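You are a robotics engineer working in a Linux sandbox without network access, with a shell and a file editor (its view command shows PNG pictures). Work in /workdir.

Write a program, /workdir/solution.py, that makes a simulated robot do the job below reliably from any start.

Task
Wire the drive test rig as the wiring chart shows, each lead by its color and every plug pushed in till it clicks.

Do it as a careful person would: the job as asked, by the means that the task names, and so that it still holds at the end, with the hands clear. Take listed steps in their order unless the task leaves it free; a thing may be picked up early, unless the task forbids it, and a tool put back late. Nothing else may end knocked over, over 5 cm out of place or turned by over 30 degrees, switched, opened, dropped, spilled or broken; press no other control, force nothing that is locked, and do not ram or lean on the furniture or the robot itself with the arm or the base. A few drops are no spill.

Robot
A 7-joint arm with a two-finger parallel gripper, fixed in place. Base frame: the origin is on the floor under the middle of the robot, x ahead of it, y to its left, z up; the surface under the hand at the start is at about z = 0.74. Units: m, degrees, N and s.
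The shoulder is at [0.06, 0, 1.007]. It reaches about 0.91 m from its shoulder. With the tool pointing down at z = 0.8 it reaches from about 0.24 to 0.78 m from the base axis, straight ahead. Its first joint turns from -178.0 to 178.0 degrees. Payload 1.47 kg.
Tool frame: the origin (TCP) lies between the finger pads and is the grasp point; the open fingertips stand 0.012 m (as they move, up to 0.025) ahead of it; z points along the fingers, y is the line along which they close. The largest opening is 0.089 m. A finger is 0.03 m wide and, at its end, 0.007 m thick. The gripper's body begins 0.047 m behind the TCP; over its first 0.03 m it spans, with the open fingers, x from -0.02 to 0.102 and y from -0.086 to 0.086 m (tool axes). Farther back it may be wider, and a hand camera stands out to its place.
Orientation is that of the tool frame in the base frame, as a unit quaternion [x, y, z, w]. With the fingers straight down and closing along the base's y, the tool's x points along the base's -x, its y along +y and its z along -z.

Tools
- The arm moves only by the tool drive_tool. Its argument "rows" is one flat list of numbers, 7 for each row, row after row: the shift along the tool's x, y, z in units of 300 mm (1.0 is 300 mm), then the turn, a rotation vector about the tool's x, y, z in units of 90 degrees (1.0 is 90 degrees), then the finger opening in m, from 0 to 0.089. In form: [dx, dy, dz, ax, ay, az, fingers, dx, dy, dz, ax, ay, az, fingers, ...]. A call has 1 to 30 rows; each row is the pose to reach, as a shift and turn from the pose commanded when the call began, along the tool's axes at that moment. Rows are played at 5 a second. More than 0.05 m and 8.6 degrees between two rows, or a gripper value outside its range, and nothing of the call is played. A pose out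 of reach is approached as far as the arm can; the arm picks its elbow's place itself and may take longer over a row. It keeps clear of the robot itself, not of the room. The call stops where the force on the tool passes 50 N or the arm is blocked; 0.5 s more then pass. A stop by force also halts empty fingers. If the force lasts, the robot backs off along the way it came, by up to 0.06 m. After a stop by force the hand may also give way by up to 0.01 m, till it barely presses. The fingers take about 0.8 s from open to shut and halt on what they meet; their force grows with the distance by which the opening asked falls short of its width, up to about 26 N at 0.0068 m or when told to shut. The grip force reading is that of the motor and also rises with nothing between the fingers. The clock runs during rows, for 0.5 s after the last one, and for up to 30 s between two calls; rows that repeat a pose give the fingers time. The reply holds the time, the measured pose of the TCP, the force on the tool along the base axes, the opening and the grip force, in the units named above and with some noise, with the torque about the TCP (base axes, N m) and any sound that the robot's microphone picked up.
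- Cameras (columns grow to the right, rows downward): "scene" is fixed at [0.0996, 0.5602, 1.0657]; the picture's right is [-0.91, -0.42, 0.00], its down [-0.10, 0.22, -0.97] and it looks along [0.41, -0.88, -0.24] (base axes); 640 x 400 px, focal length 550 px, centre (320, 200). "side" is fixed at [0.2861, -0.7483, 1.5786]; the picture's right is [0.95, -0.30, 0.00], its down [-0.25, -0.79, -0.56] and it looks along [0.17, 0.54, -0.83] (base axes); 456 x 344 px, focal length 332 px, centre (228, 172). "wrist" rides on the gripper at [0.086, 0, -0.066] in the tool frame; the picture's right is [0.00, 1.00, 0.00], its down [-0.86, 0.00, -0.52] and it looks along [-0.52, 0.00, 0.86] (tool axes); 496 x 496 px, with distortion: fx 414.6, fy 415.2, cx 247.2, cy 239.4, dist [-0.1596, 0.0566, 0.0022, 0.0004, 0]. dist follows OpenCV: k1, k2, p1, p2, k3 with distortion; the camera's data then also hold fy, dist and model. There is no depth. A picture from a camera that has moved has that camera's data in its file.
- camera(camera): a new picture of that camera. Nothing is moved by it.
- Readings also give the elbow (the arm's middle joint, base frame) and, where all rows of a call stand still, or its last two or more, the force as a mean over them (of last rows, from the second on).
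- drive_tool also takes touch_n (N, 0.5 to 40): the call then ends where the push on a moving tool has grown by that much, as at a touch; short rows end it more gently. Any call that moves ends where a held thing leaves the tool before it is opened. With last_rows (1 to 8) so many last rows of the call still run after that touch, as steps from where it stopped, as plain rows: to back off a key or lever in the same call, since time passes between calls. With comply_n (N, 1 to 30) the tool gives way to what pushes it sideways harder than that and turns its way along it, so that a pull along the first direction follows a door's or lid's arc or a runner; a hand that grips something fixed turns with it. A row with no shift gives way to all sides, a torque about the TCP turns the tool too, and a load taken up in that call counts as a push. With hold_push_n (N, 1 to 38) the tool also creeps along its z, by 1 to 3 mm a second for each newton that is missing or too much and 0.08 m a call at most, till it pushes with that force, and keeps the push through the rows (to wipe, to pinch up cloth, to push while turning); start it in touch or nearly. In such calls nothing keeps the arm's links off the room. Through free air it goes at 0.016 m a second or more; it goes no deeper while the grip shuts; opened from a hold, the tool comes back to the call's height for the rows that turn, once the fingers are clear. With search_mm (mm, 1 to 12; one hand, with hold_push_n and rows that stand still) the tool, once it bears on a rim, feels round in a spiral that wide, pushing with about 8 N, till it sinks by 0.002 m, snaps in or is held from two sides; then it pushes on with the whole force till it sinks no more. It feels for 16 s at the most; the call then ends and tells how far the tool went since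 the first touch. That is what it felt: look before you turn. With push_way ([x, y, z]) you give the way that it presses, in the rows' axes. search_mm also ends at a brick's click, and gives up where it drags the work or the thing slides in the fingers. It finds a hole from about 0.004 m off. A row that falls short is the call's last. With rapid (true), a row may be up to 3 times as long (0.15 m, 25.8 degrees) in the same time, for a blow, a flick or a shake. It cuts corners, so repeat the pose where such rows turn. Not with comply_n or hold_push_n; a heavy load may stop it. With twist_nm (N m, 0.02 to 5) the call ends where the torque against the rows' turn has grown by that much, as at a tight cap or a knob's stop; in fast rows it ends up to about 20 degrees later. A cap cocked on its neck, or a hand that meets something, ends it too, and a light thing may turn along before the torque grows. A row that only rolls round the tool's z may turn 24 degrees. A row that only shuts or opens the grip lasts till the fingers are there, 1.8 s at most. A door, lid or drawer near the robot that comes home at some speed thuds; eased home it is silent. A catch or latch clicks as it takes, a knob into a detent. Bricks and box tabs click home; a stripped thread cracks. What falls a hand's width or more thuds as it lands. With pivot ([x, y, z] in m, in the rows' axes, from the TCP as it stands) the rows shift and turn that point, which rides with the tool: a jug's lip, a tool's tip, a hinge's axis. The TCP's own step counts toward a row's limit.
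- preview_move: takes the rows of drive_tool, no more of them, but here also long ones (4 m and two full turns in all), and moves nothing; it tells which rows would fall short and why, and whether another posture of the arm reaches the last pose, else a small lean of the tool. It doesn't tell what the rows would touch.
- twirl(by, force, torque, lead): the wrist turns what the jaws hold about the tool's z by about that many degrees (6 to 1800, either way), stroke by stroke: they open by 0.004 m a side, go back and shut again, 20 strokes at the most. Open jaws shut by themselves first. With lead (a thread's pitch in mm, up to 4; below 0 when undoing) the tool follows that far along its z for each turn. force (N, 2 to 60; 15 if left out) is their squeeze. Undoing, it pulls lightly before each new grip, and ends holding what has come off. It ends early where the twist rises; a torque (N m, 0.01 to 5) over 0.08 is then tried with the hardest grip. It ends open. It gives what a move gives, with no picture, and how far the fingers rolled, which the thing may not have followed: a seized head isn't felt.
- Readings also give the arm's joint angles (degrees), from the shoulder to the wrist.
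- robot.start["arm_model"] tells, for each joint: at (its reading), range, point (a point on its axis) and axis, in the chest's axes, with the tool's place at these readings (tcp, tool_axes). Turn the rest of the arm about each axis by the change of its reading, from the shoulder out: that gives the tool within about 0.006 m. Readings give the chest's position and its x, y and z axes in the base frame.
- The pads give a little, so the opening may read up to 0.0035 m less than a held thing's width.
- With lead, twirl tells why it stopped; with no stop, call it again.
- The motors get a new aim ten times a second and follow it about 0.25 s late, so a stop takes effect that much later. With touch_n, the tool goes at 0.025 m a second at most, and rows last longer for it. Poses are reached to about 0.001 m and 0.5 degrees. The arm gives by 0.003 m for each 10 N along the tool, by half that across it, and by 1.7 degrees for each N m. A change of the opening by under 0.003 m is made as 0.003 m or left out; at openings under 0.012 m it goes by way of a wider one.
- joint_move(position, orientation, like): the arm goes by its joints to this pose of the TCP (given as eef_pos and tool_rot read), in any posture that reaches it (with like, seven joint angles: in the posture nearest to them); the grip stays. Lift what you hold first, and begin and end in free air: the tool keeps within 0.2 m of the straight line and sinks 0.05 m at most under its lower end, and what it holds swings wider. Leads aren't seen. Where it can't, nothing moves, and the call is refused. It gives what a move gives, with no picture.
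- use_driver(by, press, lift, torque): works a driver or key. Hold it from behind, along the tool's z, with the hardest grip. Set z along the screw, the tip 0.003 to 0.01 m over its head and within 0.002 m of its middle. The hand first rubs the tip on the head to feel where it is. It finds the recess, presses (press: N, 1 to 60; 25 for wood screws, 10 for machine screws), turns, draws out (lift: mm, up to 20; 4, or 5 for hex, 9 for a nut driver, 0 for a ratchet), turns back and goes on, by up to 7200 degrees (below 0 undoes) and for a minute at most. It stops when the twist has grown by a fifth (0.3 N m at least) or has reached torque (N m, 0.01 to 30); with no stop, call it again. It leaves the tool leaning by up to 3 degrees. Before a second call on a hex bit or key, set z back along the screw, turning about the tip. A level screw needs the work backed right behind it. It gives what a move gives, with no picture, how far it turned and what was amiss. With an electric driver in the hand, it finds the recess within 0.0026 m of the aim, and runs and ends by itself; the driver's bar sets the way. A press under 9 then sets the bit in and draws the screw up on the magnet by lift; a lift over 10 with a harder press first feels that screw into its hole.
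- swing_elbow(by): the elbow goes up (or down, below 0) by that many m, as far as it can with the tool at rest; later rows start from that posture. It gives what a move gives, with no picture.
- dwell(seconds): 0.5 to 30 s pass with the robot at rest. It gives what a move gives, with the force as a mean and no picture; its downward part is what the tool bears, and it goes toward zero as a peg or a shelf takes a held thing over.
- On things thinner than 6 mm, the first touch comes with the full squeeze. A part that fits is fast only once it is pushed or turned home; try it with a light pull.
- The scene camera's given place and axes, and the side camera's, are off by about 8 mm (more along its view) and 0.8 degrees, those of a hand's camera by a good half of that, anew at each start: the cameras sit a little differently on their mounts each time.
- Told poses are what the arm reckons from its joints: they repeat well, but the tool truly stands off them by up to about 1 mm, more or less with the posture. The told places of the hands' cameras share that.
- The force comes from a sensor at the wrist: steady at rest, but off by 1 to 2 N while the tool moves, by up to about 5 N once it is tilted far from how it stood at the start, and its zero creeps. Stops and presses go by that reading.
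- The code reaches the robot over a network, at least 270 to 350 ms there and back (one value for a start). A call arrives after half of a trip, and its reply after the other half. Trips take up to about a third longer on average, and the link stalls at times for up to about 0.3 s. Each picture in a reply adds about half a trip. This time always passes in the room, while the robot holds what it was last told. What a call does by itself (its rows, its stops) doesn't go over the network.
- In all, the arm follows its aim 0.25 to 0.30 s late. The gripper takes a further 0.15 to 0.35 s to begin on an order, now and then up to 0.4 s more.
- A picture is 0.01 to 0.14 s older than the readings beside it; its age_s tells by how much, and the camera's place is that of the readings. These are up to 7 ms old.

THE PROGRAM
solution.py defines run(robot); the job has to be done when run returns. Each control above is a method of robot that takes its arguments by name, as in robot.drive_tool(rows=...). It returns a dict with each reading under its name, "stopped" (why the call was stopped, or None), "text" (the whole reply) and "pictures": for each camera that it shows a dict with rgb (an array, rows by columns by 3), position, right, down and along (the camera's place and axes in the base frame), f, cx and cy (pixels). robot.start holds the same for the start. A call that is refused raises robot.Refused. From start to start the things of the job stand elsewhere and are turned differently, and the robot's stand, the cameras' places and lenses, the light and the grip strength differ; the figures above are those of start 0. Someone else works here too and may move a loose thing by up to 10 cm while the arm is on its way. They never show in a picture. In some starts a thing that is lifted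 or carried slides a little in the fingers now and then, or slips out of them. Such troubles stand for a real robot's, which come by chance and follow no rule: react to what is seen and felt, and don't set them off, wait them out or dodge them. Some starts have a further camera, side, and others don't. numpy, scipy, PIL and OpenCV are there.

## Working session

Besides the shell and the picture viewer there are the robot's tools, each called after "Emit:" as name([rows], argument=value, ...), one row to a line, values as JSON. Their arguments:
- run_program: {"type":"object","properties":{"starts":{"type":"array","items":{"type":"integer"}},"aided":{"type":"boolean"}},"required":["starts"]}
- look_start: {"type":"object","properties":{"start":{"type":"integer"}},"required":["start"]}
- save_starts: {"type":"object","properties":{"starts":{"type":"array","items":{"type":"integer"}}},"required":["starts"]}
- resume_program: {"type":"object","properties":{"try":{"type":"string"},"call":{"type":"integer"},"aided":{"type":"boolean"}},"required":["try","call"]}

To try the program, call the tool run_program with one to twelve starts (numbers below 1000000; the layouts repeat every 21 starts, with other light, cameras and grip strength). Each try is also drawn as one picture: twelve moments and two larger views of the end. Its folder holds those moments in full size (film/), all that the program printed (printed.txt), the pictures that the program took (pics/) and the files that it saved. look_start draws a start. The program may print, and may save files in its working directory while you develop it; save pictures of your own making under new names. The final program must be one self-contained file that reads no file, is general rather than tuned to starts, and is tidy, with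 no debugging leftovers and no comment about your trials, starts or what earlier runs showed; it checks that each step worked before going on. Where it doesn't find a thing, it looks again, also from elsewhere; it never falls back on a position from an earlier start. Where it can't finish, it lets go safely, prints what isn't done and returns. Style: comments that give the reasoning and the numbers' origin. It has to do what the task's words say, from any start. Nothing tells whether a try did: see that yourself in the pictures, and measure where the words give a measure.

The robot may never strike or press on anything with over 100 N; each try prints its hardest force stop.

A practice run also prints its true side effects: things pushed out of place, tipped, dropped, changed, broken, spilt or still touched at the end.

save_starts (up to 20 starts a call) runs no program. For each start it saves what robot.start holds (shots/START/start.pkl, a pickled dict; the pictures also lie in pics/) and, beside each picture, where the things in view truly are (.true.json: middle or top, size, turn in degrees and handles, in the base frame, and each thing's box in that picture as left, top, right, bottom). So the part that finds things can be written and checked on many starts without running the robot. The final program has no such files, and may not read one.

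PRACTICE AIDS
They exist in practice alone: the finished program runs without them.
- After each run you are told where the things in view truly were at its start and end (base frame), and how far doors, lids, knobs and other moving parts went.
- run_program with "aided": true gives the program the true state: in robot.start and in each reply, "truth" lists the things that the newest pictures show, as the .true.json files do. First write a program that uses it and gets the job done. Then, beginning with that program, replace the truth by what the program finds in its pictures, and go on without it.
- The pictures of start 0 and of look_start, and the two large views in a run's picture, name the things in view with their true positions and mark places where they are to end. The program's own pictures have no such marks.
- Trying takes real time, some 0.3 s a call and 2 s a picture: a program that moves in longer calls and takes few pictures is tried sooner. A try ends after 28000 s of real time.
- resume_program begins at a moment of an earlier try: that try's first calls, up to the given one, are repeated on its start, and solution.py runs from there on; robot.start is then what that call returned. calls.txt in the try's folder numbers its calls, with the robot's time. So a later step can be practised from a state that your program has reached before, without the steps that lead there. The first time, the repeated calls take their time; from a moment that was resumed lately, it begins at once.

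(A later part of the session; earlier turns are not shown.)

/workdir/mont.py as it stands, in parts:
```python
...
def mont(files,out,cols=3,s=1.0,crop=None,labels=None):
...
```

Emit:
run_program(starts=[4,5,8,12,19,11], aided=true)

```text
start 4: the program ran to its end; ended at 54 s after 36 calls; force stops 0; side effects: none; picture: runs/008_start4/film.png
truly, at the start (base frame, m): red lead middle [0.699, 0.015, 0.743]; red plug middle [0.766, -0.054, 0.746], turned -150.0 degrees; red plug middle [0.725, -0.077, 0.746], turned -150.0 degrees; black lead middle [0.603, -0.047, 0.743]; black plug middle [0.654, -0.134, 0.746], turned -163.0 degrees; black plug middle [0.609, -0.148, 0.746], turned -163.0 degrees; orange lead middle [0.481, -0.167, 0.742]; orange plug middle [0.594, -0.228, 0.746], turned -129.0 degrees; orange plug middle [0.564, -0.265, 0.746], turned -129.0 degrees; white lead middle [0.425, -0.237, 0.743]; white plug middle [0.501, -0.296, 0.746], turned -142.0 degrees; white plug middle [0.464, -0.325, 0.746], turned -142.0 degrees; blue lead middle [0.361, -0.277, 0.743]; blue plug middle [0.42, -0.379, 0.746], turned -162.0 degrees; blue plug middle [0.375, -0.394, 0.746], turned -162.0 degrees; yellow lead middle [0.317, -0.423, 0.743]
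truly, at the end (base frame, m): red lead middle [0.699, 0.015, 0.743]; red plug middle [0.766, -0.054, 0.746], turned -150.0 degrees; red plug middle [0.725, -0.077, 0.746], turned -150.0 degrees; black lead middle [0.603, -0.047, 0.743]; black plug middle [0.654, -0.134, 0.746], turned -163.0 degrees; black plug middle [0.609, -0.148, 0.746], turned -163.0 degrees; orange lead middle [0.481, -0.167, 0.742]; orange plug middle [0.594, -0.228, 0.746], turned -129.0 degrees; orange plug middle [0.564, -0.265, 0.746], turned -129.0 degrees; white lead middle [0.425, -0.237, 0.743]; white plug middle [0.501, -0.296, 0.746], turned -142.0 degrees; white plug middle [0.464, -0.325, 0.746], turned -142.0 degrees; blue lead middle [0.361, -0.277, 0.743]; blue plug middle [0.42, -0.379, 0.746], turned -162.0 degrees; blue plug middle [0.375, -0.394, 0.746], turned -162.0 degrees; yellow lead middle [0.317, -0.423, 0.743]
-41, 111, 26, 34, 176]  
   #16 camera
   #17 drive t=25.2 p=[0.3605, -0.4772, 0.85] F=[-0.2, -0.6, -0.3] gap=0.0887 q=[-45, 17, -8, 127, 73, 6, 103]  
   #18 camera
   #19 drive t=27.4 p=[0.31, -0.5685, 0.8601] F=[0.0, -0.4, 0.2] gap=0.0887 q=[-42, 28, -28, 107, 36, 33, 132]  
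   #20 camera
fine [ 0.7866 -0.1462  0.7396] -45.106203480437074 [ 0.0048  0.0031 -0.0098  0.0689 -0.1754 -0.4063] [5 5 4 4 4 3]
   #21 drive t=29.7 p=[0.2746, -0.5325, 0.8902] F=[0.0, -0.3, 0.1] gap=0.0887 q=[-39, 17, -32, 118, 32, 33, 133]  
black plug [inf, np.float64(0.003118522983477279)] 1
   #22 drive t=33.9 p=[0.6628, -0.1326, 0.8708] F=[0.0, -0.2, 0.2] gap=0.0304 q=[-4, 34, -11, 86, 7, 60, 156]  
   #23 camera
   #24 preview_move
PREVIEW {'stopped': None, 'text': 'would fall short: row 1 (row 1: joint 7 at its end (1 is at the shoulder); short by 0.027 m and 28.0 degrees; another posture of the arm reaches the last pose)', 'would fall short': 'row 1 (row 1: joint 7 at its end (1 is at the shoulder); short by 0.027 m and 28.0 degrees; another posture of the arm reaches the last pose)'}
cannot
   #25 joint t=41.5 p=[0.5845, -0.0646, 0.9597] F=[-0.1, -0.1, 0.0] gap=0.0304 q=[-12, 11, 5, 104, -1, 64, -141]  
   #26 drive t=43.9 p=[0.6528, -0.1297, 0.8771] F=[0.0, -0.3, 0.3] gap=0.0304 q=[-8, 31, -5, 89, 3, 60, -121]  
   #27 drive t=45.5 p=[0.6519, -0.1299, 0.7961] F=[-0.2, -0.2, -0.1] gap=0.0304 q=[-9, 38, -4, 93, 3, 50, -121]  
   #28 camera
   #29 drive t=47.2 p=[0.6524, -0.1293, 0.8658] F=[-0.2, -0.2, -0.5] gap=0.0304 q=[-9, 32, -4, 90, 2, 58, -121]  
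white plug [np.float64(30.37179864942435), np.float64(0.002364920328576622)] -1
   #30 drive t=49.6 p=[0.5056, -0.3033, 0.8714] F=[-0.8, -0.8, 0.2] gap=0.0304 q=[-29, 19, -6, 109, 2, 52, -162]  
   #31 camera
   #32 preview_move
PREVIEW {'stopped': None, 'text': 'every row is in reach', 'every row is in reach': ''}
   #33 drive t=51.9 p=[0.4982, -0.2924, 0.7967] F=[-0.1, -0.4, 0.3] gap=0.0304 q=[-29, 24, -4, 115, 3, 41, -164]  
   #34 camera
   #35 drive t=53.6 p=[0.4976, -0.2914, 0.8664] F=[-0.2, -0.1, -0.4] gap=0.0304 q=[-29, 17, -5, 112, 2, 50, -163]  
   #36 preview_move
PREVIEW {'stopped': None, 'text': 'would fall short: row 2 (row 2: the arm is stretched; short by 0.408 m and 0.0 degrees; no clear posture reaches the last pose from here)', 'would fall short': 'row 2 (row 2: the arm is stretched; short by 0.408 m and 0.0 degrees; no clear posture reaches the last pose from here)'}
wall 60.941283226013184 cpu 2.405329745

start 5: the program ran to its end; ended at 10 s after 7 calls; force stops 0; side effects: none; picture: runs/008_start5/film.png
truly, at the start (base frame, m): red lead middle [0.405, 0.546, 0.743]; red plug middle [0.501, 0.558, 0.746], turned -97.0 degrees; red plug middle [0.495, 0.511, 0.746], turned -97.0 degrees; black lead middle [0.461, 0.475, 0.743]; black plug middle [0.559, 0.508, 0.746], turned -100.0 degrees; black plug middle [0.551, 0.46, 0.746], turned -100.0 degrees; orange lead middle [0.433, 0.364, 0.742]; orange plug middle [0.556, 0.406, 0.746], turned -77.0 degrees; orange plug middle [0.56, 0.358, 0.746], turned -81.0 degrees; white lead middle [0.46, 0.296, 0.743]; white plug middle [0.551, 0.303, 0.746], turned -104.0 degrees; white plug middle [0.552, 0.254, 0.746], turned -103.0 degrees; blue lead middle [0.402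, 0.126, 0.743]; blue plug middle [0.519, 0.141, 0.746], turned -94.0 degrees; blue plug middle [0.516, 0.094, 0.746], turned -94.0 degrees; yellow lead middle [0.425, 0.031, 0.743]
truly, at the end (base frame, m): red lead middle [0.405, 0.546, 0.743]; red plug middle [0.501, 0.558, 0.746], turned -97.0 degrees; red plug middle [0.495, 0.511, 0.746], turned -97.0 degrees; black lead middle [0.461, 0.475, 0.743]; black plug middle [0.559, 0.508, 0.746], turned -100.0 degrees; black plug middle [0.551, 0.46, 0.746], turned -100.0 degrees; orange lead middle [0.433, 0.364, 0.742]; orange plug middle [0.556, 0.406, 0.746], turned -77.0 degrees; orange plug middle [0.56, 0.358, 0.746], turned -81.0 degrees; white lead middle [0.46, 0.296, 0.743]; white plug middle [0.551, 0.303, 0.746], turned -104.0 degrees; white plug middle [0.552, 0.254, 0.746], turned -103.0 degrees; blue lead middle [0.402, 0.126, 0.743]; blue plug middle [0.519, 0.141, 0.746], turned -94.0 degrees; blue plug middle [0.516, 0.094, 0.746], turned -94.0 degrees; yellow lead middle [0.425, 0.031, 0.743]
   #1 drive t=1.9 p=[0.4596, -0.0524, 1.0138] F=[0.3, 0.2, 0.0] gap=0.0888 q=[69, -38, -61, 122, -33, 80, -129]  
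   #2 camera
   #3 drive t=4.5 p=[0.4527, 0.1261, 1.0141] F=[0.4, -0.3, -0.1] gap=0.0888 q=[90, -29, -60, 121, -26, 76, -136]  
   #4 camera
   #5 drive t=7.2 p=[0.4553, 0.3081, 1.0138] F=[0.3, 0.2, 0.2] gap=0.0888 q=[149, -16, -103, 103, -16, 74, -146]  
   #6 camera
   #7 drive t=9.5 p=[0.4564, 0.4212, 1.0131] F=[0.5, -0.3, -0.1] gap=0.0888 q=[175, -52, -92, 80, -52, 94, -128]  {'out of reach, approached as far as the arm can': 'row 4 (row 4: joint 1 at its end (1 is at the shoulder); short by 0.013 m and 1.0 degrees)'}
Traceback (most recent call last):
  File "solution.py", line 589, in run
    try: _run(tap)
         ~~~~^^^^^
  File "solution.py", line 543, in run
    job.find_rig()
    ~~~~~~~~~~~~^^
  File "solution.py", line 526, in find_rig
    survey = self.survey()
  File "solution.py", line 519, in survey
    arm.go(self.overlook(np.array([-0.12, y, 0]), 0.34), opening=OPEN)
    ~~~~~~^^^^^^^^^^^^^^^^^^^^^^^^^^^^^^^^^^^^^^^^^^^^^^^^^^^^^^^^^^^^
  File "solution.py", line 463, in go
    raise Trouble("the hand did not get there: " + (self.reply["stopped"] or "out of reach"))
<run_path>.Trouble: the hand did not get there: out of reach
Traceback (most recent call last):
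  File "solution.py", line 589, in run
    try: _run(tap)
         ~~~~^^^^^
  File "solution.py", line 543, in run
    job.find_rig()
    ~~~~~~~~~~~~^^
  File "solution.py", line 526, in find_rig
    survey = self.survey()
  File "solution.py", line 519, in survey
    arm.go(self.overlook(np.array([-0.12, y, 0]), 0.34), opening=OPEN)
    ~~~~~~^^^^^^^^^^^^^^^^^^^^^^^^^^^^^^^^^^^^^^^^^^^^^^^^^^^^^^^^^^^^
  File "solution.py", line 463, in go
    raise Trouble("the hand did not get there: " + (self.reply["stopped"] or "out of reach"))
<run_path>.Trouble: the hand did not get there: out of reach

wall 10.868807792663574 cpu 0.945717498

start 8: the program ran to its end; ended at 55 s after 36 calls; force stops 0; side effects: none; picture: runs/008_start8/film.png
truly, at the start (base frame, m): red lead middle [0.38, 0.349, 0.743]; red plug middle [0.472, 0.378, 0.746], turned -87.0 degrees; red plug middle [0.474, 0.33, 0.746], turned -87.0 degrees; black lead middle [0.455, 0.449, 0.743]; black plug middle [0.556, 0.441, 0.746], turned -108.0 degrees; black plug middle [0.541, 0.395, 0.746], turned -108.0 degrees; orange lead middle [0.382, 0.274, 0.742]; orange plug middle [0.509, 0.293, 0.746], turned -92.0 degrees; orange plug middle [0.508, 0.245, 0.746], turned -92.0 degrees; white lead middle [0.466, 0.203, 0.743]; white plug middle [0.562, 0.201, 0.746], turned -105.0 degrees; white plug middle [0.549, 0.155, 0.746], turned -105.0 degrees; blue lead middle [0.415, 0.011, 0.745]; blue plug middle [0.5, 0.091, 0.746], turned -61.0 degrees; blue plug middle [0.523, 0.049, 0.746], turned -61.0 degrees; yellow lead middle [0.349, -0.022, 0.743]
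truly, at the end (base frame, m): red lead middle [0.38, 0.349, 0.743]; red plug middle [0.472, 0.378, 0.746], turned -87.0 degrees; red plug middle [0.474, 0.33, 0.746], turned -87.0 degrees; black lead middle [0.455, 0.449, 0.743]; black plug middle [0.556, 0.441, 0.746], turned -108.0 degrees; black plug middle [0.541, 0.395, 0.746], turned -108.0 degrees; orange lead middle [0.382, 0.274, 0.742]; orange plug middle [0.509, 0.293, 0.746], turned -92.0 degrees; orange plug middle [0.508, 0.245, 0.746], turned -92.0 degrees; white lead middle [0.466, 0.203, 0.743]; white plug middle [0.562, 0.201, 0.746], turned -105.0 degrees; white plug middle [0.549, 0.155, 0.746], turned -105.0 degrees; blue lead middle [0.415, 0.011, 0.745]; blue plug middle [0.5, 0.091, 0.746], turned -61.0 degrees; blue plug middle [0.523, 0.049, 0.746], turned -61.0 degrees; yellow lead middle [0.349, -0.022, 0.743]
p=[0.5789, -0.0451, 0.8556] F=[0.0, -0.2, -0.9] gap=0.0888 q=[66, 32, -72, 126, 44, 36, 173]  
   #16 camera
   #17 drive t=24.4 p=[0.555, -0.0243, 0.8499] F=[0.1, -0.3, -2.1] gap=0.0888 q=[50, 12, -43, 137, 97, 2, 94]  
   #18 camera
   #19 drive t=26.7 p=[0.5833, -0.1251, 0.8597] F=[-0.2, -0.2, -1.3] gap=0.0888 q=[44, 23, -59, 126, 49, 30, 131]  
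   #20 camera
fine [0.6075 0.504  0.7398] 0.12878514215530898 [0.0028 0.0045 0.0067 0.7775 0.122  0.387 ] [4 4 4 3 4 2]
   #21 drive t=28.9 p=[0.5341, -0.1251, 0.8892] F=[-0.1, -0.3, -1.3] gap=0.0888 q=[75, 9, -90, 137, 30, 26, 142]  
black plug [inf, np.float64(0.01207993774488292)] 1
   #22 drive t=33.3 p=[0.5601, 0.4492, 0.8698] F=[0.3, 0.3, -0.2] gap=0.03 q=[65, 54, -42, 63, 34, 74, 145]  
   #23 camera
   #24 preview_move
PREVIEW {'stopped': None, 'text': 'would fall short: row 1 (row 1: joint 7 at its end (1 is at the shoulder); short by 0.034 m and 36.0 degrees; another posture of the arm reaches the last pose)', 'would fall short': 'row 1 (row 1: joint 7 at its end (1 is at the shoulder); short by 0.034 m and 36.0 degrees; another posture of the arm reaches the last pose)'}
cannot
   #25 joint t=40.6 p=[0.4072, 0.4406, 0.9601] F=[0.1, -0.3, -0.1] gap=0.03 q=[48, 18, 5, 95, -2, 67, -127]  
   #26 drive t=43.3 p=[0.5519, 0.443, 0.8767] F=[-0.1, -0.6, -0.1] gap=0.03 q=[43, 43, -2, 69, 1, 67, -121]  
   #27 drive t=45.5 p=[0.5523, 0.4427, 0.7955] F=[0.2, -0.1, -0.1] gap=0.03 q=[42, 49, -1, 74, 1, 57, -121]  
   #28 camera
   #29 drive t=47.5 p=[0.5524, 0.4435, 0.866] F=[-0.2, -0.2, 0.7] gap=0.03 q=[44, 44, -2, 70, 2, 66, -121]  
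white plug [inf, np.float64(0.007283376097491071)] -1
   #30 drive t=49.9 p=[0.5716, 0.2012, 0.8696] F=[0.3, 0.2, 0.0] gap=0.03 q=[24, 21, -3, 106, 2, 52, -161]  
   #31 camera
   #32 preview_move
PREVIEW {'stopped': None, 'text': 'every row is in reach', 'every row is in reach': ''}
   #33 drive t=52.4 p=[0.558, 0.2024, 0.7963] F=[0.2, 0.2, 0.2] gap=0.03 q=[26, 26, -4, 112, 3, 42, -145]  
   #34 camera
   #35 drive t=54.1 p=[0.5569, 0.2026, 0.8655] F=[-0.1, -0.1, -0.5] gap=0.03 q=[26, 19, -4, 110, 2, 51, -144]  
   #36 preview_move
PREVIEW {'stopped': None, 'text': 'would fall short: row 2 (row 2: the arm is stretched; short by 0.411 m and 0.0 degrees; no clear posture reaches the last pose from here)', 'would fall short': 'row 2 (row 2: the arm is stretched; short by 0.411 m and 0.0 degrees; no clear posture reaches the last pose from here)'}
wall 64.20558953285217 cpu 2.552578079

start 12: the program ran to its end; ended at 46 s after 34 calls; force stops 0; side effects: none; picture: runs/008_start12/film.png
truly, at the start (base frame, m): red lead middle [0.377, 0.339, 0.743]; red plug middle [0.443, 0.412, 0.746], turned -55.0 degrees; red plug middle [0.466, 0.369, 0.746], turned -55.0 degrees; black lead middle [0.349, 0.362, 0.745]; black plug middle [0.442, 0.306, 0.747], turned -131.0 degrees; black plug middle [0.385, 0.269, 0.748], turned -140.0 degrees; orange lead middle [0.382, 0.26, 0.743]; orange plug middle [0.509, 0.235, 0.746], turned -112.0 degrees; orange plug middle [0.49, 0.191, 0.746], turned -115.0 degrees; white lead middle [0.347, 0.042, 0.744]; white plug middle [0.431, 0.092, 0.746], turned -71.0 degrees; white plug middle [0.439, 0.049, 0.746], turned -71.0 degrees; blue lead middle [0.37, -0.02, 0.744]; blue plug middle [0.483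, -0.009, 0.746], turned -101.0 degrees; blue plug middle [0.487, -0.058, 0.746], turned -95.0 degrees; yellow lead middle [0.344, -0.154, 0.744]
truly, at the end (base frame, m): red lead middle [0.377, 0.339, 0.743]; red plug middle [0.443, 0.412, 0.746], turned -55.0 degrees; red plug middle [0.466, 0.369, 0.746], turned -55.0 degrees; black lead middle [0.349, 0.362, 0.745]; black plug middle [0.442, 0.306, 0.747], turned -131.0 degrees; black plug middle [0.385, 0.269, 0.748], turned -140.0 degrees; orange lead middle [0.382, 0.26, 0.743]; orange plug middle [0.509, 0.235, 0.746], turned -112.0 degrees; orange plug middle [0.49, 0.191, 0.746], turned -115.0 degrees; white lead middle [0.347, 0.042, 0.744]; white plug middle [0.431, 0.092, 0.746], turned -71.0 degrees; white plug middle [0.439, 0.049, 0.746], turned -71.0 degrees; blue lead middle [0.37, -0.02, 0.744]; blue plug middle [0.483, -0.009, 0.746], turned -101.0 degrees; blue plug middle [0.487, -0.058, 0.746], turned -95.0 degrees; yellow lead middle [0.344, -0.154, 0.744]
.8596] F=[-0.2, -0.2, 0.1] gap=0.0887 q=[34, 12, -3, 127, -23, 26, -130]  
   #10 camera
   #11 drive t=17.4 p=[0.5249, 0.1822, 0.8555] F=[-0.4, -0.1, 0.0] gap=0.0887 q=[-25, 10, 46, 134, -13, 25, -174]  
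   #12 camera
   #13 drive t=19.8 p=[0.5351, 0.1625, 0.8552] F=[-0.3, -0.1, -0.5] gap=0.0887 q=[-18, 18, 39, 118, -15, 48, -150]  
   #14 camera
   #15 drive t=22.1 p=[0.5248, 0.1422, 0.8554] F=[-0.2, 0.0, -0.3] gap=0.0887 q=[-13, 8, 32, 132, -27, 33, -114]  
   #16 camera
   #17 drive t=24.4 p=[0.5001, 0.1627, 0.8504] F=[-0.5, -0.4, 0.3] gap=0.0887 q=[-10, 2, 26, 143, -88, 10, -80]  
   #18 camera
   #19 drive t=26.7 p=[0.5306, 0.0622, 0.8597] F=[-0.7, -0.4, 0.0] gap=0.0887 q=[-17, 1, 24, 143, -11, 16, -163]  
   #20 camera
fine [0.5594 0.4028 0.7395] 0.03894608962936998 [ 0.0002 -0.004  -0.0011 -0.4627  0.1305  0.2422] [4 6 4 4 4 4]
   #21 drive t=28.8 p=[0.4803, 0.0624, 0.8899] F=[-0.6, -0.5, -0.5] gap=0.0887 q=[-12, -14, 22, 152, 4, 21, -173]  
black plug [np.float64(45.06045143275717), np.float64(0.0006624194183865246)] -1
   #22 drive t=31.3 p=[0.45, 0.3087, 0.8703] F=[-0.3, 0.3, -0.2] gap=0.0304 q=[0, 16, 40, 118, -13, 51, -151]  
   #23 camera
   #24 preview_move
PREVIEW {'stopped': None, 'text': 'every row is in reach', 'every row is in reach': ''}
   #25 drive t=34.7 p=[0.4382, 0.3093, 0.7967] F=[-0.1, -0.3, 0.0] gap=0.0304 q=[12, 21, 27, 124, -16, 39, -88]  
   #26 camera
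   #27 drive t=36.4 p=[0.4376, 0.309, 0.8669] F=[-0.5, -0.1, 0.0] gap=0.0304 q=[10, 12, 31, 121, -8, 48, -94]  
white plug [np.float64(2.7081817695856856), np.float64(10.159226052019847)] -1
   #28 drive t=38.7 p=[0.4404, 0.0899, 0.8698] F=[-0.2, 0.0, -0.1] gap=0.0304 q=[-6, -7, 19, 142, 4, 45, -164]  
   #29 camera
   #30 preview_move
PREVIEW {'stopped': None, 'text': 'every row is in reach', 'every row is in reach': ''}
   #31 drive t=43.2 p=[0.4262, 0.0906, 0.7953] F=[-0.3, -0.3, 0.0] gap=0.0304 q=[106, -45, -93, 143, -60, 54, -142]  
   #32 camera
   #33 drive t=45.1 p=[0.4261, 0.0904, 0.8669] F=[-0.4, 0.0, 0.1] gap=0.0304 q=[96, -46, -77, 141, -51, 64, -146]  
   #34 preview_move
PREVIEW {'stopped': None, 'text': 'would fall short: row 2 (row 2: joint 7 at its end (1 is at the shoulder); short by 0.266 m and 0.0 degrees; no clear posture reaches the last pose from here)', 'would fall short': 'row 2 (row 2: joint 7 at its end (1 is at the shoulder); short by 0.266 m and 0.0 degrees; no clear posture reaches the last pose from here)'}
wall 55.37616991996765 cpu 2.425614326

start 19: the program ran to its end; ended at 45 s after 34 calls; force stops 0; side effects: none; picture: runs/008_start19/film.png
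truly, at the start (base frame, m): red lead middle [0.367, 0.482, 0.743]; red plug middle [0.457, 0.515, 0.746], turned -85.0 degrees; red plug middle [0.462, 0.468, 0.746], turned -85.0 degrees; black lead middle [0.362, 0.335, 0.743]; black plug middle [0.444, 0.394, 0.746], turned -68.0 degrees; black plug middle [0.462, 0.35, 0.746], turned -68.0 degrees; orange lead middle [0.418, 0.245, 0.744]; orange plug middle [0.537, 0.293, 0.746], turned -77.0 degrees; orange plug middle [0.547, 0.247, 0.746], turned -78.0 degrees; white lead middle [0.459, 0.148, 0.75]; white plug middle [0.548, 0.176, 0.746], turned -86.0 degrees; white plug middle [0.552, 0.128, 0.746], turned -86.0 degrees; blue lead middle [0.375, 0.162, 0.743]; blue plug middle [0.48, 0.113, 0.746], turned -126.0 degrees; blue plug middle [0.456, 0.072, 0.746], turned -126.0 degrees; yellow lead middle [0.39, -0.023, 0.743]
truly, at the end (base frame, m): red lead middle [0.367, 0.482, 0.743]; red plug middle [0.457, 0.515, 0.746], turned -85.0 degrees; red plug middle [0.462, 0.468, 0.746], turned -85.0 degrees; black lead middle [0.362, 0.335, 0.743]; black plug middle [0.444, 0.394, 0.746], turned -68.0 degrees; black plug middle [0.462, 0.35, 0.746], turned -68.0 degrees; orange lead middle [0.418, 0.245, 0.744]; orange plug middle [0.537, 0.293, 0.746], turned -77.0 degrees; orange plug middle [0.547, 0.247, 0.746], turned -78.0 degrees; white lead middle [0.459, 0.148, 0.75]; white plug middle [0.548, 0.176, 0.746], turned -86.0 degrees; white plug middle [0.552, 0.128, 0.746], turned -86.0 degrees; blue lead middle [0.375, 0.162, 0.743]; blue plug middle [0.48, 0.113, 0.746], turned -126.0 degrees; blue plug middle [0.456, 0.072, 0.746], turned -126.0 degrees; yellow lead middle [0.39, -0.023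, 0.743]
16 0.504 0.74 ] -0.0
   #9 drive t=17.0 p=[0.5862, 0.2802, 0.8595] F=[0.1, 0.0, 0.0] gap=0.0888 q=[40, 22, -11, 114, -13, 28, -138]  
   #10 camera
   #11 drive t=19.5 p=[0.5813, 0.2001, 0.8551] F=[-0.1, 0.1, 0.1] gap=0.0888 q=[-5, 18, 26, 121, -14, 28, -175]  
   #12 camera
   #13 drive t=21.8 p=[0.5909, 0.1801, 0.8557] F=[-0.1, -0.1, -0.1] gap=0.0888 q=[0, 26, 21, 104, -11, 53, -154]  
   #14 camera
   #15 drive t=24.1 p=[0.5809, 0.1602, 0.8554] F=[-0.1, 0.0, 0.2] gap=0.0888 q=[8, 16, 12, 119, -24, 36, -118]  
   #16 camera
   #17 drive t=26.4 p=[0.556, 0.1801, 0.8503] F=[0.0, 0.1, 0.1] gap=0.0888 q=[17, 11, -1, 133, -78, 9, -88]  
   #18 camera
   #19 drive t=28.5 p=[0.5861, 0.0804, 0.8599] F=[0.1, 0.4, -0.2] gap=0.0888 q=[-8, 11, 16, 131, -16, 20, -158]  
   #20 camera
fine [0.6091 0.5037 0.7399] 0.0026813045628257485 [-0.0045 -0.0037 -0.0027  0.108   0.267  -0.2129] [4 4 4 4 4 4]
   #21 drive t=30.9 p=[0.5355, 0.0808, 0.8894] F=[0.0, 0.0, 0.1] gap=0.0888 q=[-9, -2, 19, 140, -7, 22, -164]  
black plug [np.float64(43.11467017611889), np.float64(0.01642776370963495)] -1
   #22 drive t=33.8 p=[0.4537, 0.3986, 0.8706] F=[0.1, 0.3, 0.2] gap=0.0297 q=[17, 27, 33, 103, -18, 56, -149]  
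   #23 camera
   #24 preview_move
PREVIEW {'stopped': None, 'text': 'every row is in reach', 'every row is in reach': ''}
   #25 drive t=36.0 p=[0.4403, 0.3926, 0.7957] F=[-0.2, 0.3, 0.2] gap=0.0297 q=[18, 31, 30, 109, -22, 45, -142]  
   #26 camera
   #27 drive t=37.8 p=[0.4398, 0.3925, 0.8657] F=[0.0, 0.0, 0.1] gap=0.0297 q=[16, 24, 34, 107, -17, 54, -145]  
white plug [np.float64(25.924555665150983), np.float64(0.014836528487400786)] -1
   #28 drive t=40.3 p=[0.5569, 0.1756, 0.87] F=[0.0, 0.1, 0.0] gap=0.0297 q=[-4, 19, 25, 112, -10, 51, -153]  
   #29 camera
   #30 preview_move
PREVIEW {'stopped': None, 'text': 'every row is in reach', 'every row is in reach': ''}
   #31 drive t=42.6 p=[0.5429, 0.1755, 0.7962] F=[0.1, -0.1, 0.1] gap=0.0297 q=[-1, 24, 22, 118, -13, 41, -155]  
   #32 camera
   #33 drive t=44.3 p=[0.5426, 0.1753, 0.8653] F=[-0.1, -0.2, -0.4] gap=0.0297 q=[-3, 17, 24, 115, -9, 50, -158]  
   #34 preview_move
PREVIEW {'stopped': None, 'text': 'would fall short: row 2 (row 2: the arm is stretched; short by 0.388 m and 0.0 degrees; no clear posture reaches the last pose from here)', 'would fall short': 'row 2 (row 2: the arm is stretched; short by 0.388 m and 0.0 degrees; no clear posture reaches the last pose from here)'}
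wall 49.101710081100464 cpu 2.337454024

start 11: the program ran to its end; ended at 44 s after 34 calls; force stops 0; side effects: none; picture: runs/008_start11/film.png
truly, at the start (base frame, m): red lead middle [0.408, 0.458, 0.743]; red plug middle [0.502, 0.479, 0.746], turned -92.0 degrees; red plug middle [0.5, 0.431, 0.746], turned -92.0 degrees; black lead middle [0.357, 0.296, 0.743]; black plug middle [0.451, 0.332, 0.746], turned -83.0 degrees; black plug middle [0.457, 0.284, 0.746], turned -83.0 degrees; orange lead middle [0.435, 0.256, 0.742]; orange plug middle [0.547, 0.317, 0.746], turned -108.0 degrees; orange plug middle [0.532, 0.271, 0.746], turned -108.0 degrees; white lead middle [0.434, 0.165, 0.743]; white plug middle [0.53, 0.162, 0.746], turned -106.0 degrees; white plug middle [0.516, 0.116, 0.746], turned -106.0 degrees; blue lead middle [0.383, 0.007, 0.743]; blue plug middle [0.485, 0.066, 0.746], turned -72.0 degrees; blue plug middle [0.5, 0.021, 0.746], turned -72.0 degrees; yellow lead middle [0.446, -0.102, 0.744]
truly, at the end (base frame, m): red lead middle [0.408, 0.458, 0.743]; red plug middle [0.502, 0.479, 0.746], turned -92.0 degrees; red plug middle [0.5, 0.431, 0.746], turned -92.0 degrees; black lead middle [0.357, 0.296, 0.743]; black plug middle [0.451, 0.332, 0.746], turned -83.0 degrees; black plug middle [0.457, 0.284, 0.746], turned -83.0 degrees; orange lead middle [0.435, 0.256, 0.742]; orange plug middle [0.547, 0.317, 0.746], turned -108.0 degrees; orange plug middle [0.532, 0.271, 0.746], turned -108.0 degrees; white lead middle [0.434, 0.165, 0.743]; white plug middle [0.53, 0.162, 0.746], turned -106.0 degrees; white plug middle [0.516, 0.116, 0.746], turned -106.0 degrees; blue lead middle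 [0.383, 0.007, 0.743]; blue plug middle [0.485, 0.066, 0.746], turned -72.0 degrees; blue plug middle [0.5, 0.021, 0.746], turned -72.0 degrees; yellow lead middle [0.446, -0.102, 0.744]
arse [0.64  0.456 0.74 ] -2.0
   #9 drive t=15.6 p=[0.6035, 0.2649, 0.8598] F=[-0.2, 0.0, 0.1] gap=0.0887 q=[41, 23, -14, 112, -10, 28, -140]  
   #10 camera
   #11 drive t=18.0 p=[0.5958, 0.1834, 0.8551] F=[-0.4, 0.5, 0.6] gap=0.0887 q=[-4, 19, 24, 119, -13, 29, -175]  
   #12 camera
   #13 drive t=20.4 p=[0.6049, 0.1642, 0.8551] F=[0.2, -0.1, 0.5] gap=0.0887 q=[1, 27, 18, 102, -10, 53, -154]  
   #14 camera
   #15 drive t=22.8 p=[0.5941, 0.1451, 0.8556] F=[0.0, 0.1, 0.1] gap=0.0887 q=[8, 18, 10, 117, -22, 37, -118]  
   #16 camera
   #17 drive t=25.3 p=[0.57, 0.1659, 0.8505] F=[0.0, 0.1, 0.3] gap=0.0887 q=[18, 12, -4, 132, -76, 9, -91]  
   #18 camera
   #19 drive t=27.6 p=[0.5969, 0.0645, 0.859] F=[-0.1, 0.4, 0.1] gap=0.0887 q=[-8, 12, 15, 129, -17, 20, -158]  
   #20 camera
fine [0.6101 0.4522 0.7406] 0.038843358574350034 [-0.0016 -0.004  -0.      0.2604  0.0222  0.2245] [4 4 4 4 4 3]
   #21 drive t=30.0 p=[0.5463, 0.0642, 0.8896] F=[-0.1, 0.0, 0.2] gap=0.0887 q=[-10, 0, 18, 139, -8, 22, -163]  
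black plug [np.float64(63.72400138907055), np.float64(0.0011176298146012313)] -1
   #22 drive t=32.8 p=[0.4611, 0.3349, 0.8698] F=[0.4, 0.2, 0.5] gap=0.0301 q=[10, 19, 32, 113, -13, 52, -151]  
   #23 camera
   #24 preview_move
PREVIEW {'stopped': None, 'text': 'every row is in reach', 'every row is in reach': ''}
   #25 drive t=35.2 p=[0.4461, 0.332, 0.7966] F=[0.1, 0.0, 0.6] gap=0.0301 q=[14, 24, 27, 119, -17, 41, -134]  
   #26 camera
   #27 drive t=37.1 p=[0.4453, 0.3309, 0.866] F=[-0.2, 0.0, 0.1] gap=0.0301 q=[11, 16, 31, 117, -11, 50, -138]  
white plug [np.float64(66.50329317738809), np.float64(0.0007895453844652621)] -1
   #28 drive t=39.2 p=[0.5396, 0.1626, 0.8697] F=[0.1, 0.3, 0.6] gap=0.0301 q=[-4, 15, 24, 117, -7, 50, -155]  
   #29 camera
   #30 preview_move
PREVIEW {'stopped': None, 'text': 'every row is in reach', 'every row is in reach': ''}
   #31 drive t=41.7 p=[0.5253, 0.1639, 0.7961] F=[0.1, 0.0, 0.7] gap=0.0301 q=[0, 20, 20, 123, -11, 38, -137]  
   #32 camera
   #33 drive t=43.6 p=[0.5245, 0.163, 0.8651] F=[0.2, -0.1, 0.4] gap=0.0301 q=[-2, 12, 22, 121, -6, 48, -140]  
   #34 preview_move
PREVIEW {'stopped': None, 'text': 'would fall short: row 2 (row 2: the arm is stretched; short by 0.368 m and 0.0 degrees; no clear posture reaches the last pose from here)', 'would fall short': 'row 2 (row 2: the arm is stretched; short by 0.368 m and 0.0 degrees; no clear posture reaches the last pose from here)'}
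wall 53.13408398628235 cpu 2.593186618
```

```bash
cd /workdir; for D in $(ls -d runs/* | tail -6); do echo $D; grep -E "^(coarse|fine|wall|black|white|cannot|Trace|.*Error|.*Trouble)" $D/printed.txt; done; grep PREVIEW $D/printed.txt
```

```text
runs/008_start11
coarse [0.64  0.456 0.74 ] -2.0
fine [0.6101 0.4522 0.7406] 0.038843358574350034 [-0.0016 -0.004  -0.      0.2604  0.0222  0.2245] [4 4 4 4 4 3]
black plug [np.float64(63.72400138907055), np.float64(0.0011176298146012313)] -1
white plug [np.float64(66.50329317738809), np.float64(0.0007895453844652621)] -1
wall 53.13408398628235 cpu 2.593186618
runs/008_start12
coarse [0.56  0.408 0.74 ] -0.0
fine [0.5594 0.4028 0.7395] 0.03894608962936998 [ 0.0002 -0.004  -0.0011 -0.4627  0.1305  0.2422] [4 6 4 4 4 4]
black plug [np.float64(45.06045143275717), np.float64(0.0006624194183865246)] -1
white plug [np.float64(2.7081817695856856), np.float64(10.159226052019847)] -1
wall 55.37616991996765 cpu 2.425614326
runs/008_start19
coarse [0.616 0.504 0.74 ] -0.0
fine [0.6091 0.5037 0.7399] 0.0026813045628257485 [-0.0045 -0.0037 -0.0027  0.108   0.267  -0.2129] [4 4 4 4 4 4]
black plug [np.float64(43.11467017611889), np.float64(0.01642776370963495)] -1
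white plug [np.float64(25.924555665150983), np.float64(0.014836528487400786)] -1
wall 49.101710081100464 cpu 2.337454024
runs/008_start4
coarse [ 0.784 -0.152  0.74 ] -46.0
fine [ 0.7866 -0.1462  0.7396] -45.106203480437074 [ 0.0048  0.0031 -0.0098  0.0689 -0.1754 -0.4063] [5 5 4 4 4 3]
black plug [inf, np.float64(0.003118522983477279)] 1
cannot
white plug [np.float64(30.37179864942435), np.float64(0.002364920328576622)] -1
wall 60.941283226013184 cpu 2.405329745
runs/008_start5
Traceback (most recent call last):
<run_path>.Trouble: the hand did not get there: out of reach
Traceback (most recent call last):
<run_path>.Trouble: the hand did not get there: out of reach
wall 10.868807792663574 cpu 0.945717498
runs/008_start8
coarse [0.624 0.504 0.74 ] -1.0
fine [0.6075 0.504  0.7398] 0.12878514215530898 [0.0028 0.0045 0.0067 0.7775 0.122  0.387 ] [4 4 4 3 4 2]
black plug [inf, np.float64(0.01207993774488292)] 1
cannot
white plug [inf, np.float64(0.007283376097491071)] -1
wall 64.20558953285217 cpu 2.552578079
PREVIEW {'stopped': None, 'text': 'would fall short: row 1 (row 1: joint 7 at its end (1 is at the shoulder); short by 0.034 m and 36.0 degrees; another posture of the arm reaches the last pose)', 'would fall short': 'row 1 (row 1: joint 7 at its end (1 is at the shoulder); short by 0.034 m and 36.0 degrees; another posture of the arm reaches the last pose)'}
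PREVIEW {'stopped': None, 'text': 'every row is in reach', 'every row is in reach': ''}
PREVIEW {'stopped': None, 'text': 'would fall short: row 2 (row 2: the arm is stretched; short by 0.411 m and 0.0 degrees; no clear posture reaches the last pose from here)', 'would fall short': 'row 2 (row 2: the arm is stretched; short by 0.411 m and 0.0 degrees; no clear posture reaches the last pose from here)'}
```

```bash
cd /workdir; cat > logs.py <<'EOF'
import pickle,cv2,numpy as np,glob
def load(d):
    start,log=pickle.load(open(d+'/log.pkl','rb'))
    for n,kw,r in log:
        if isinstance(r,dict) and r.get('pictures'):
            for p in r['pictures'].values(): p['rgb']=cv2.imdecode(p['rgb'],1)
    return start,log
def pics(d):
    start,log=load(d); out=[]; st=start
    for i,(n,kw,r) in enumerate(log):
        if isinstance(r,dict) and 'eef_pos' in r: st=r
        if n=='camera':
            p=r['pictures'][kw['camera']]; p['call']=i+1; p['state']=st; p['truth']=r.get('truth'); out.append(p)
    return out
EOF
python3 -c "
from logs import *; from mont import mont
ims=[]
for s in (4,8,12,19,11):
    P=pics(f'runs/008_start{s}'); ims+=[P[i]['rgb'] for i in (1,10,11,12,13)]
mont(ims,'v/a.png',5,0.66)"
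```

```text
(no output)
```

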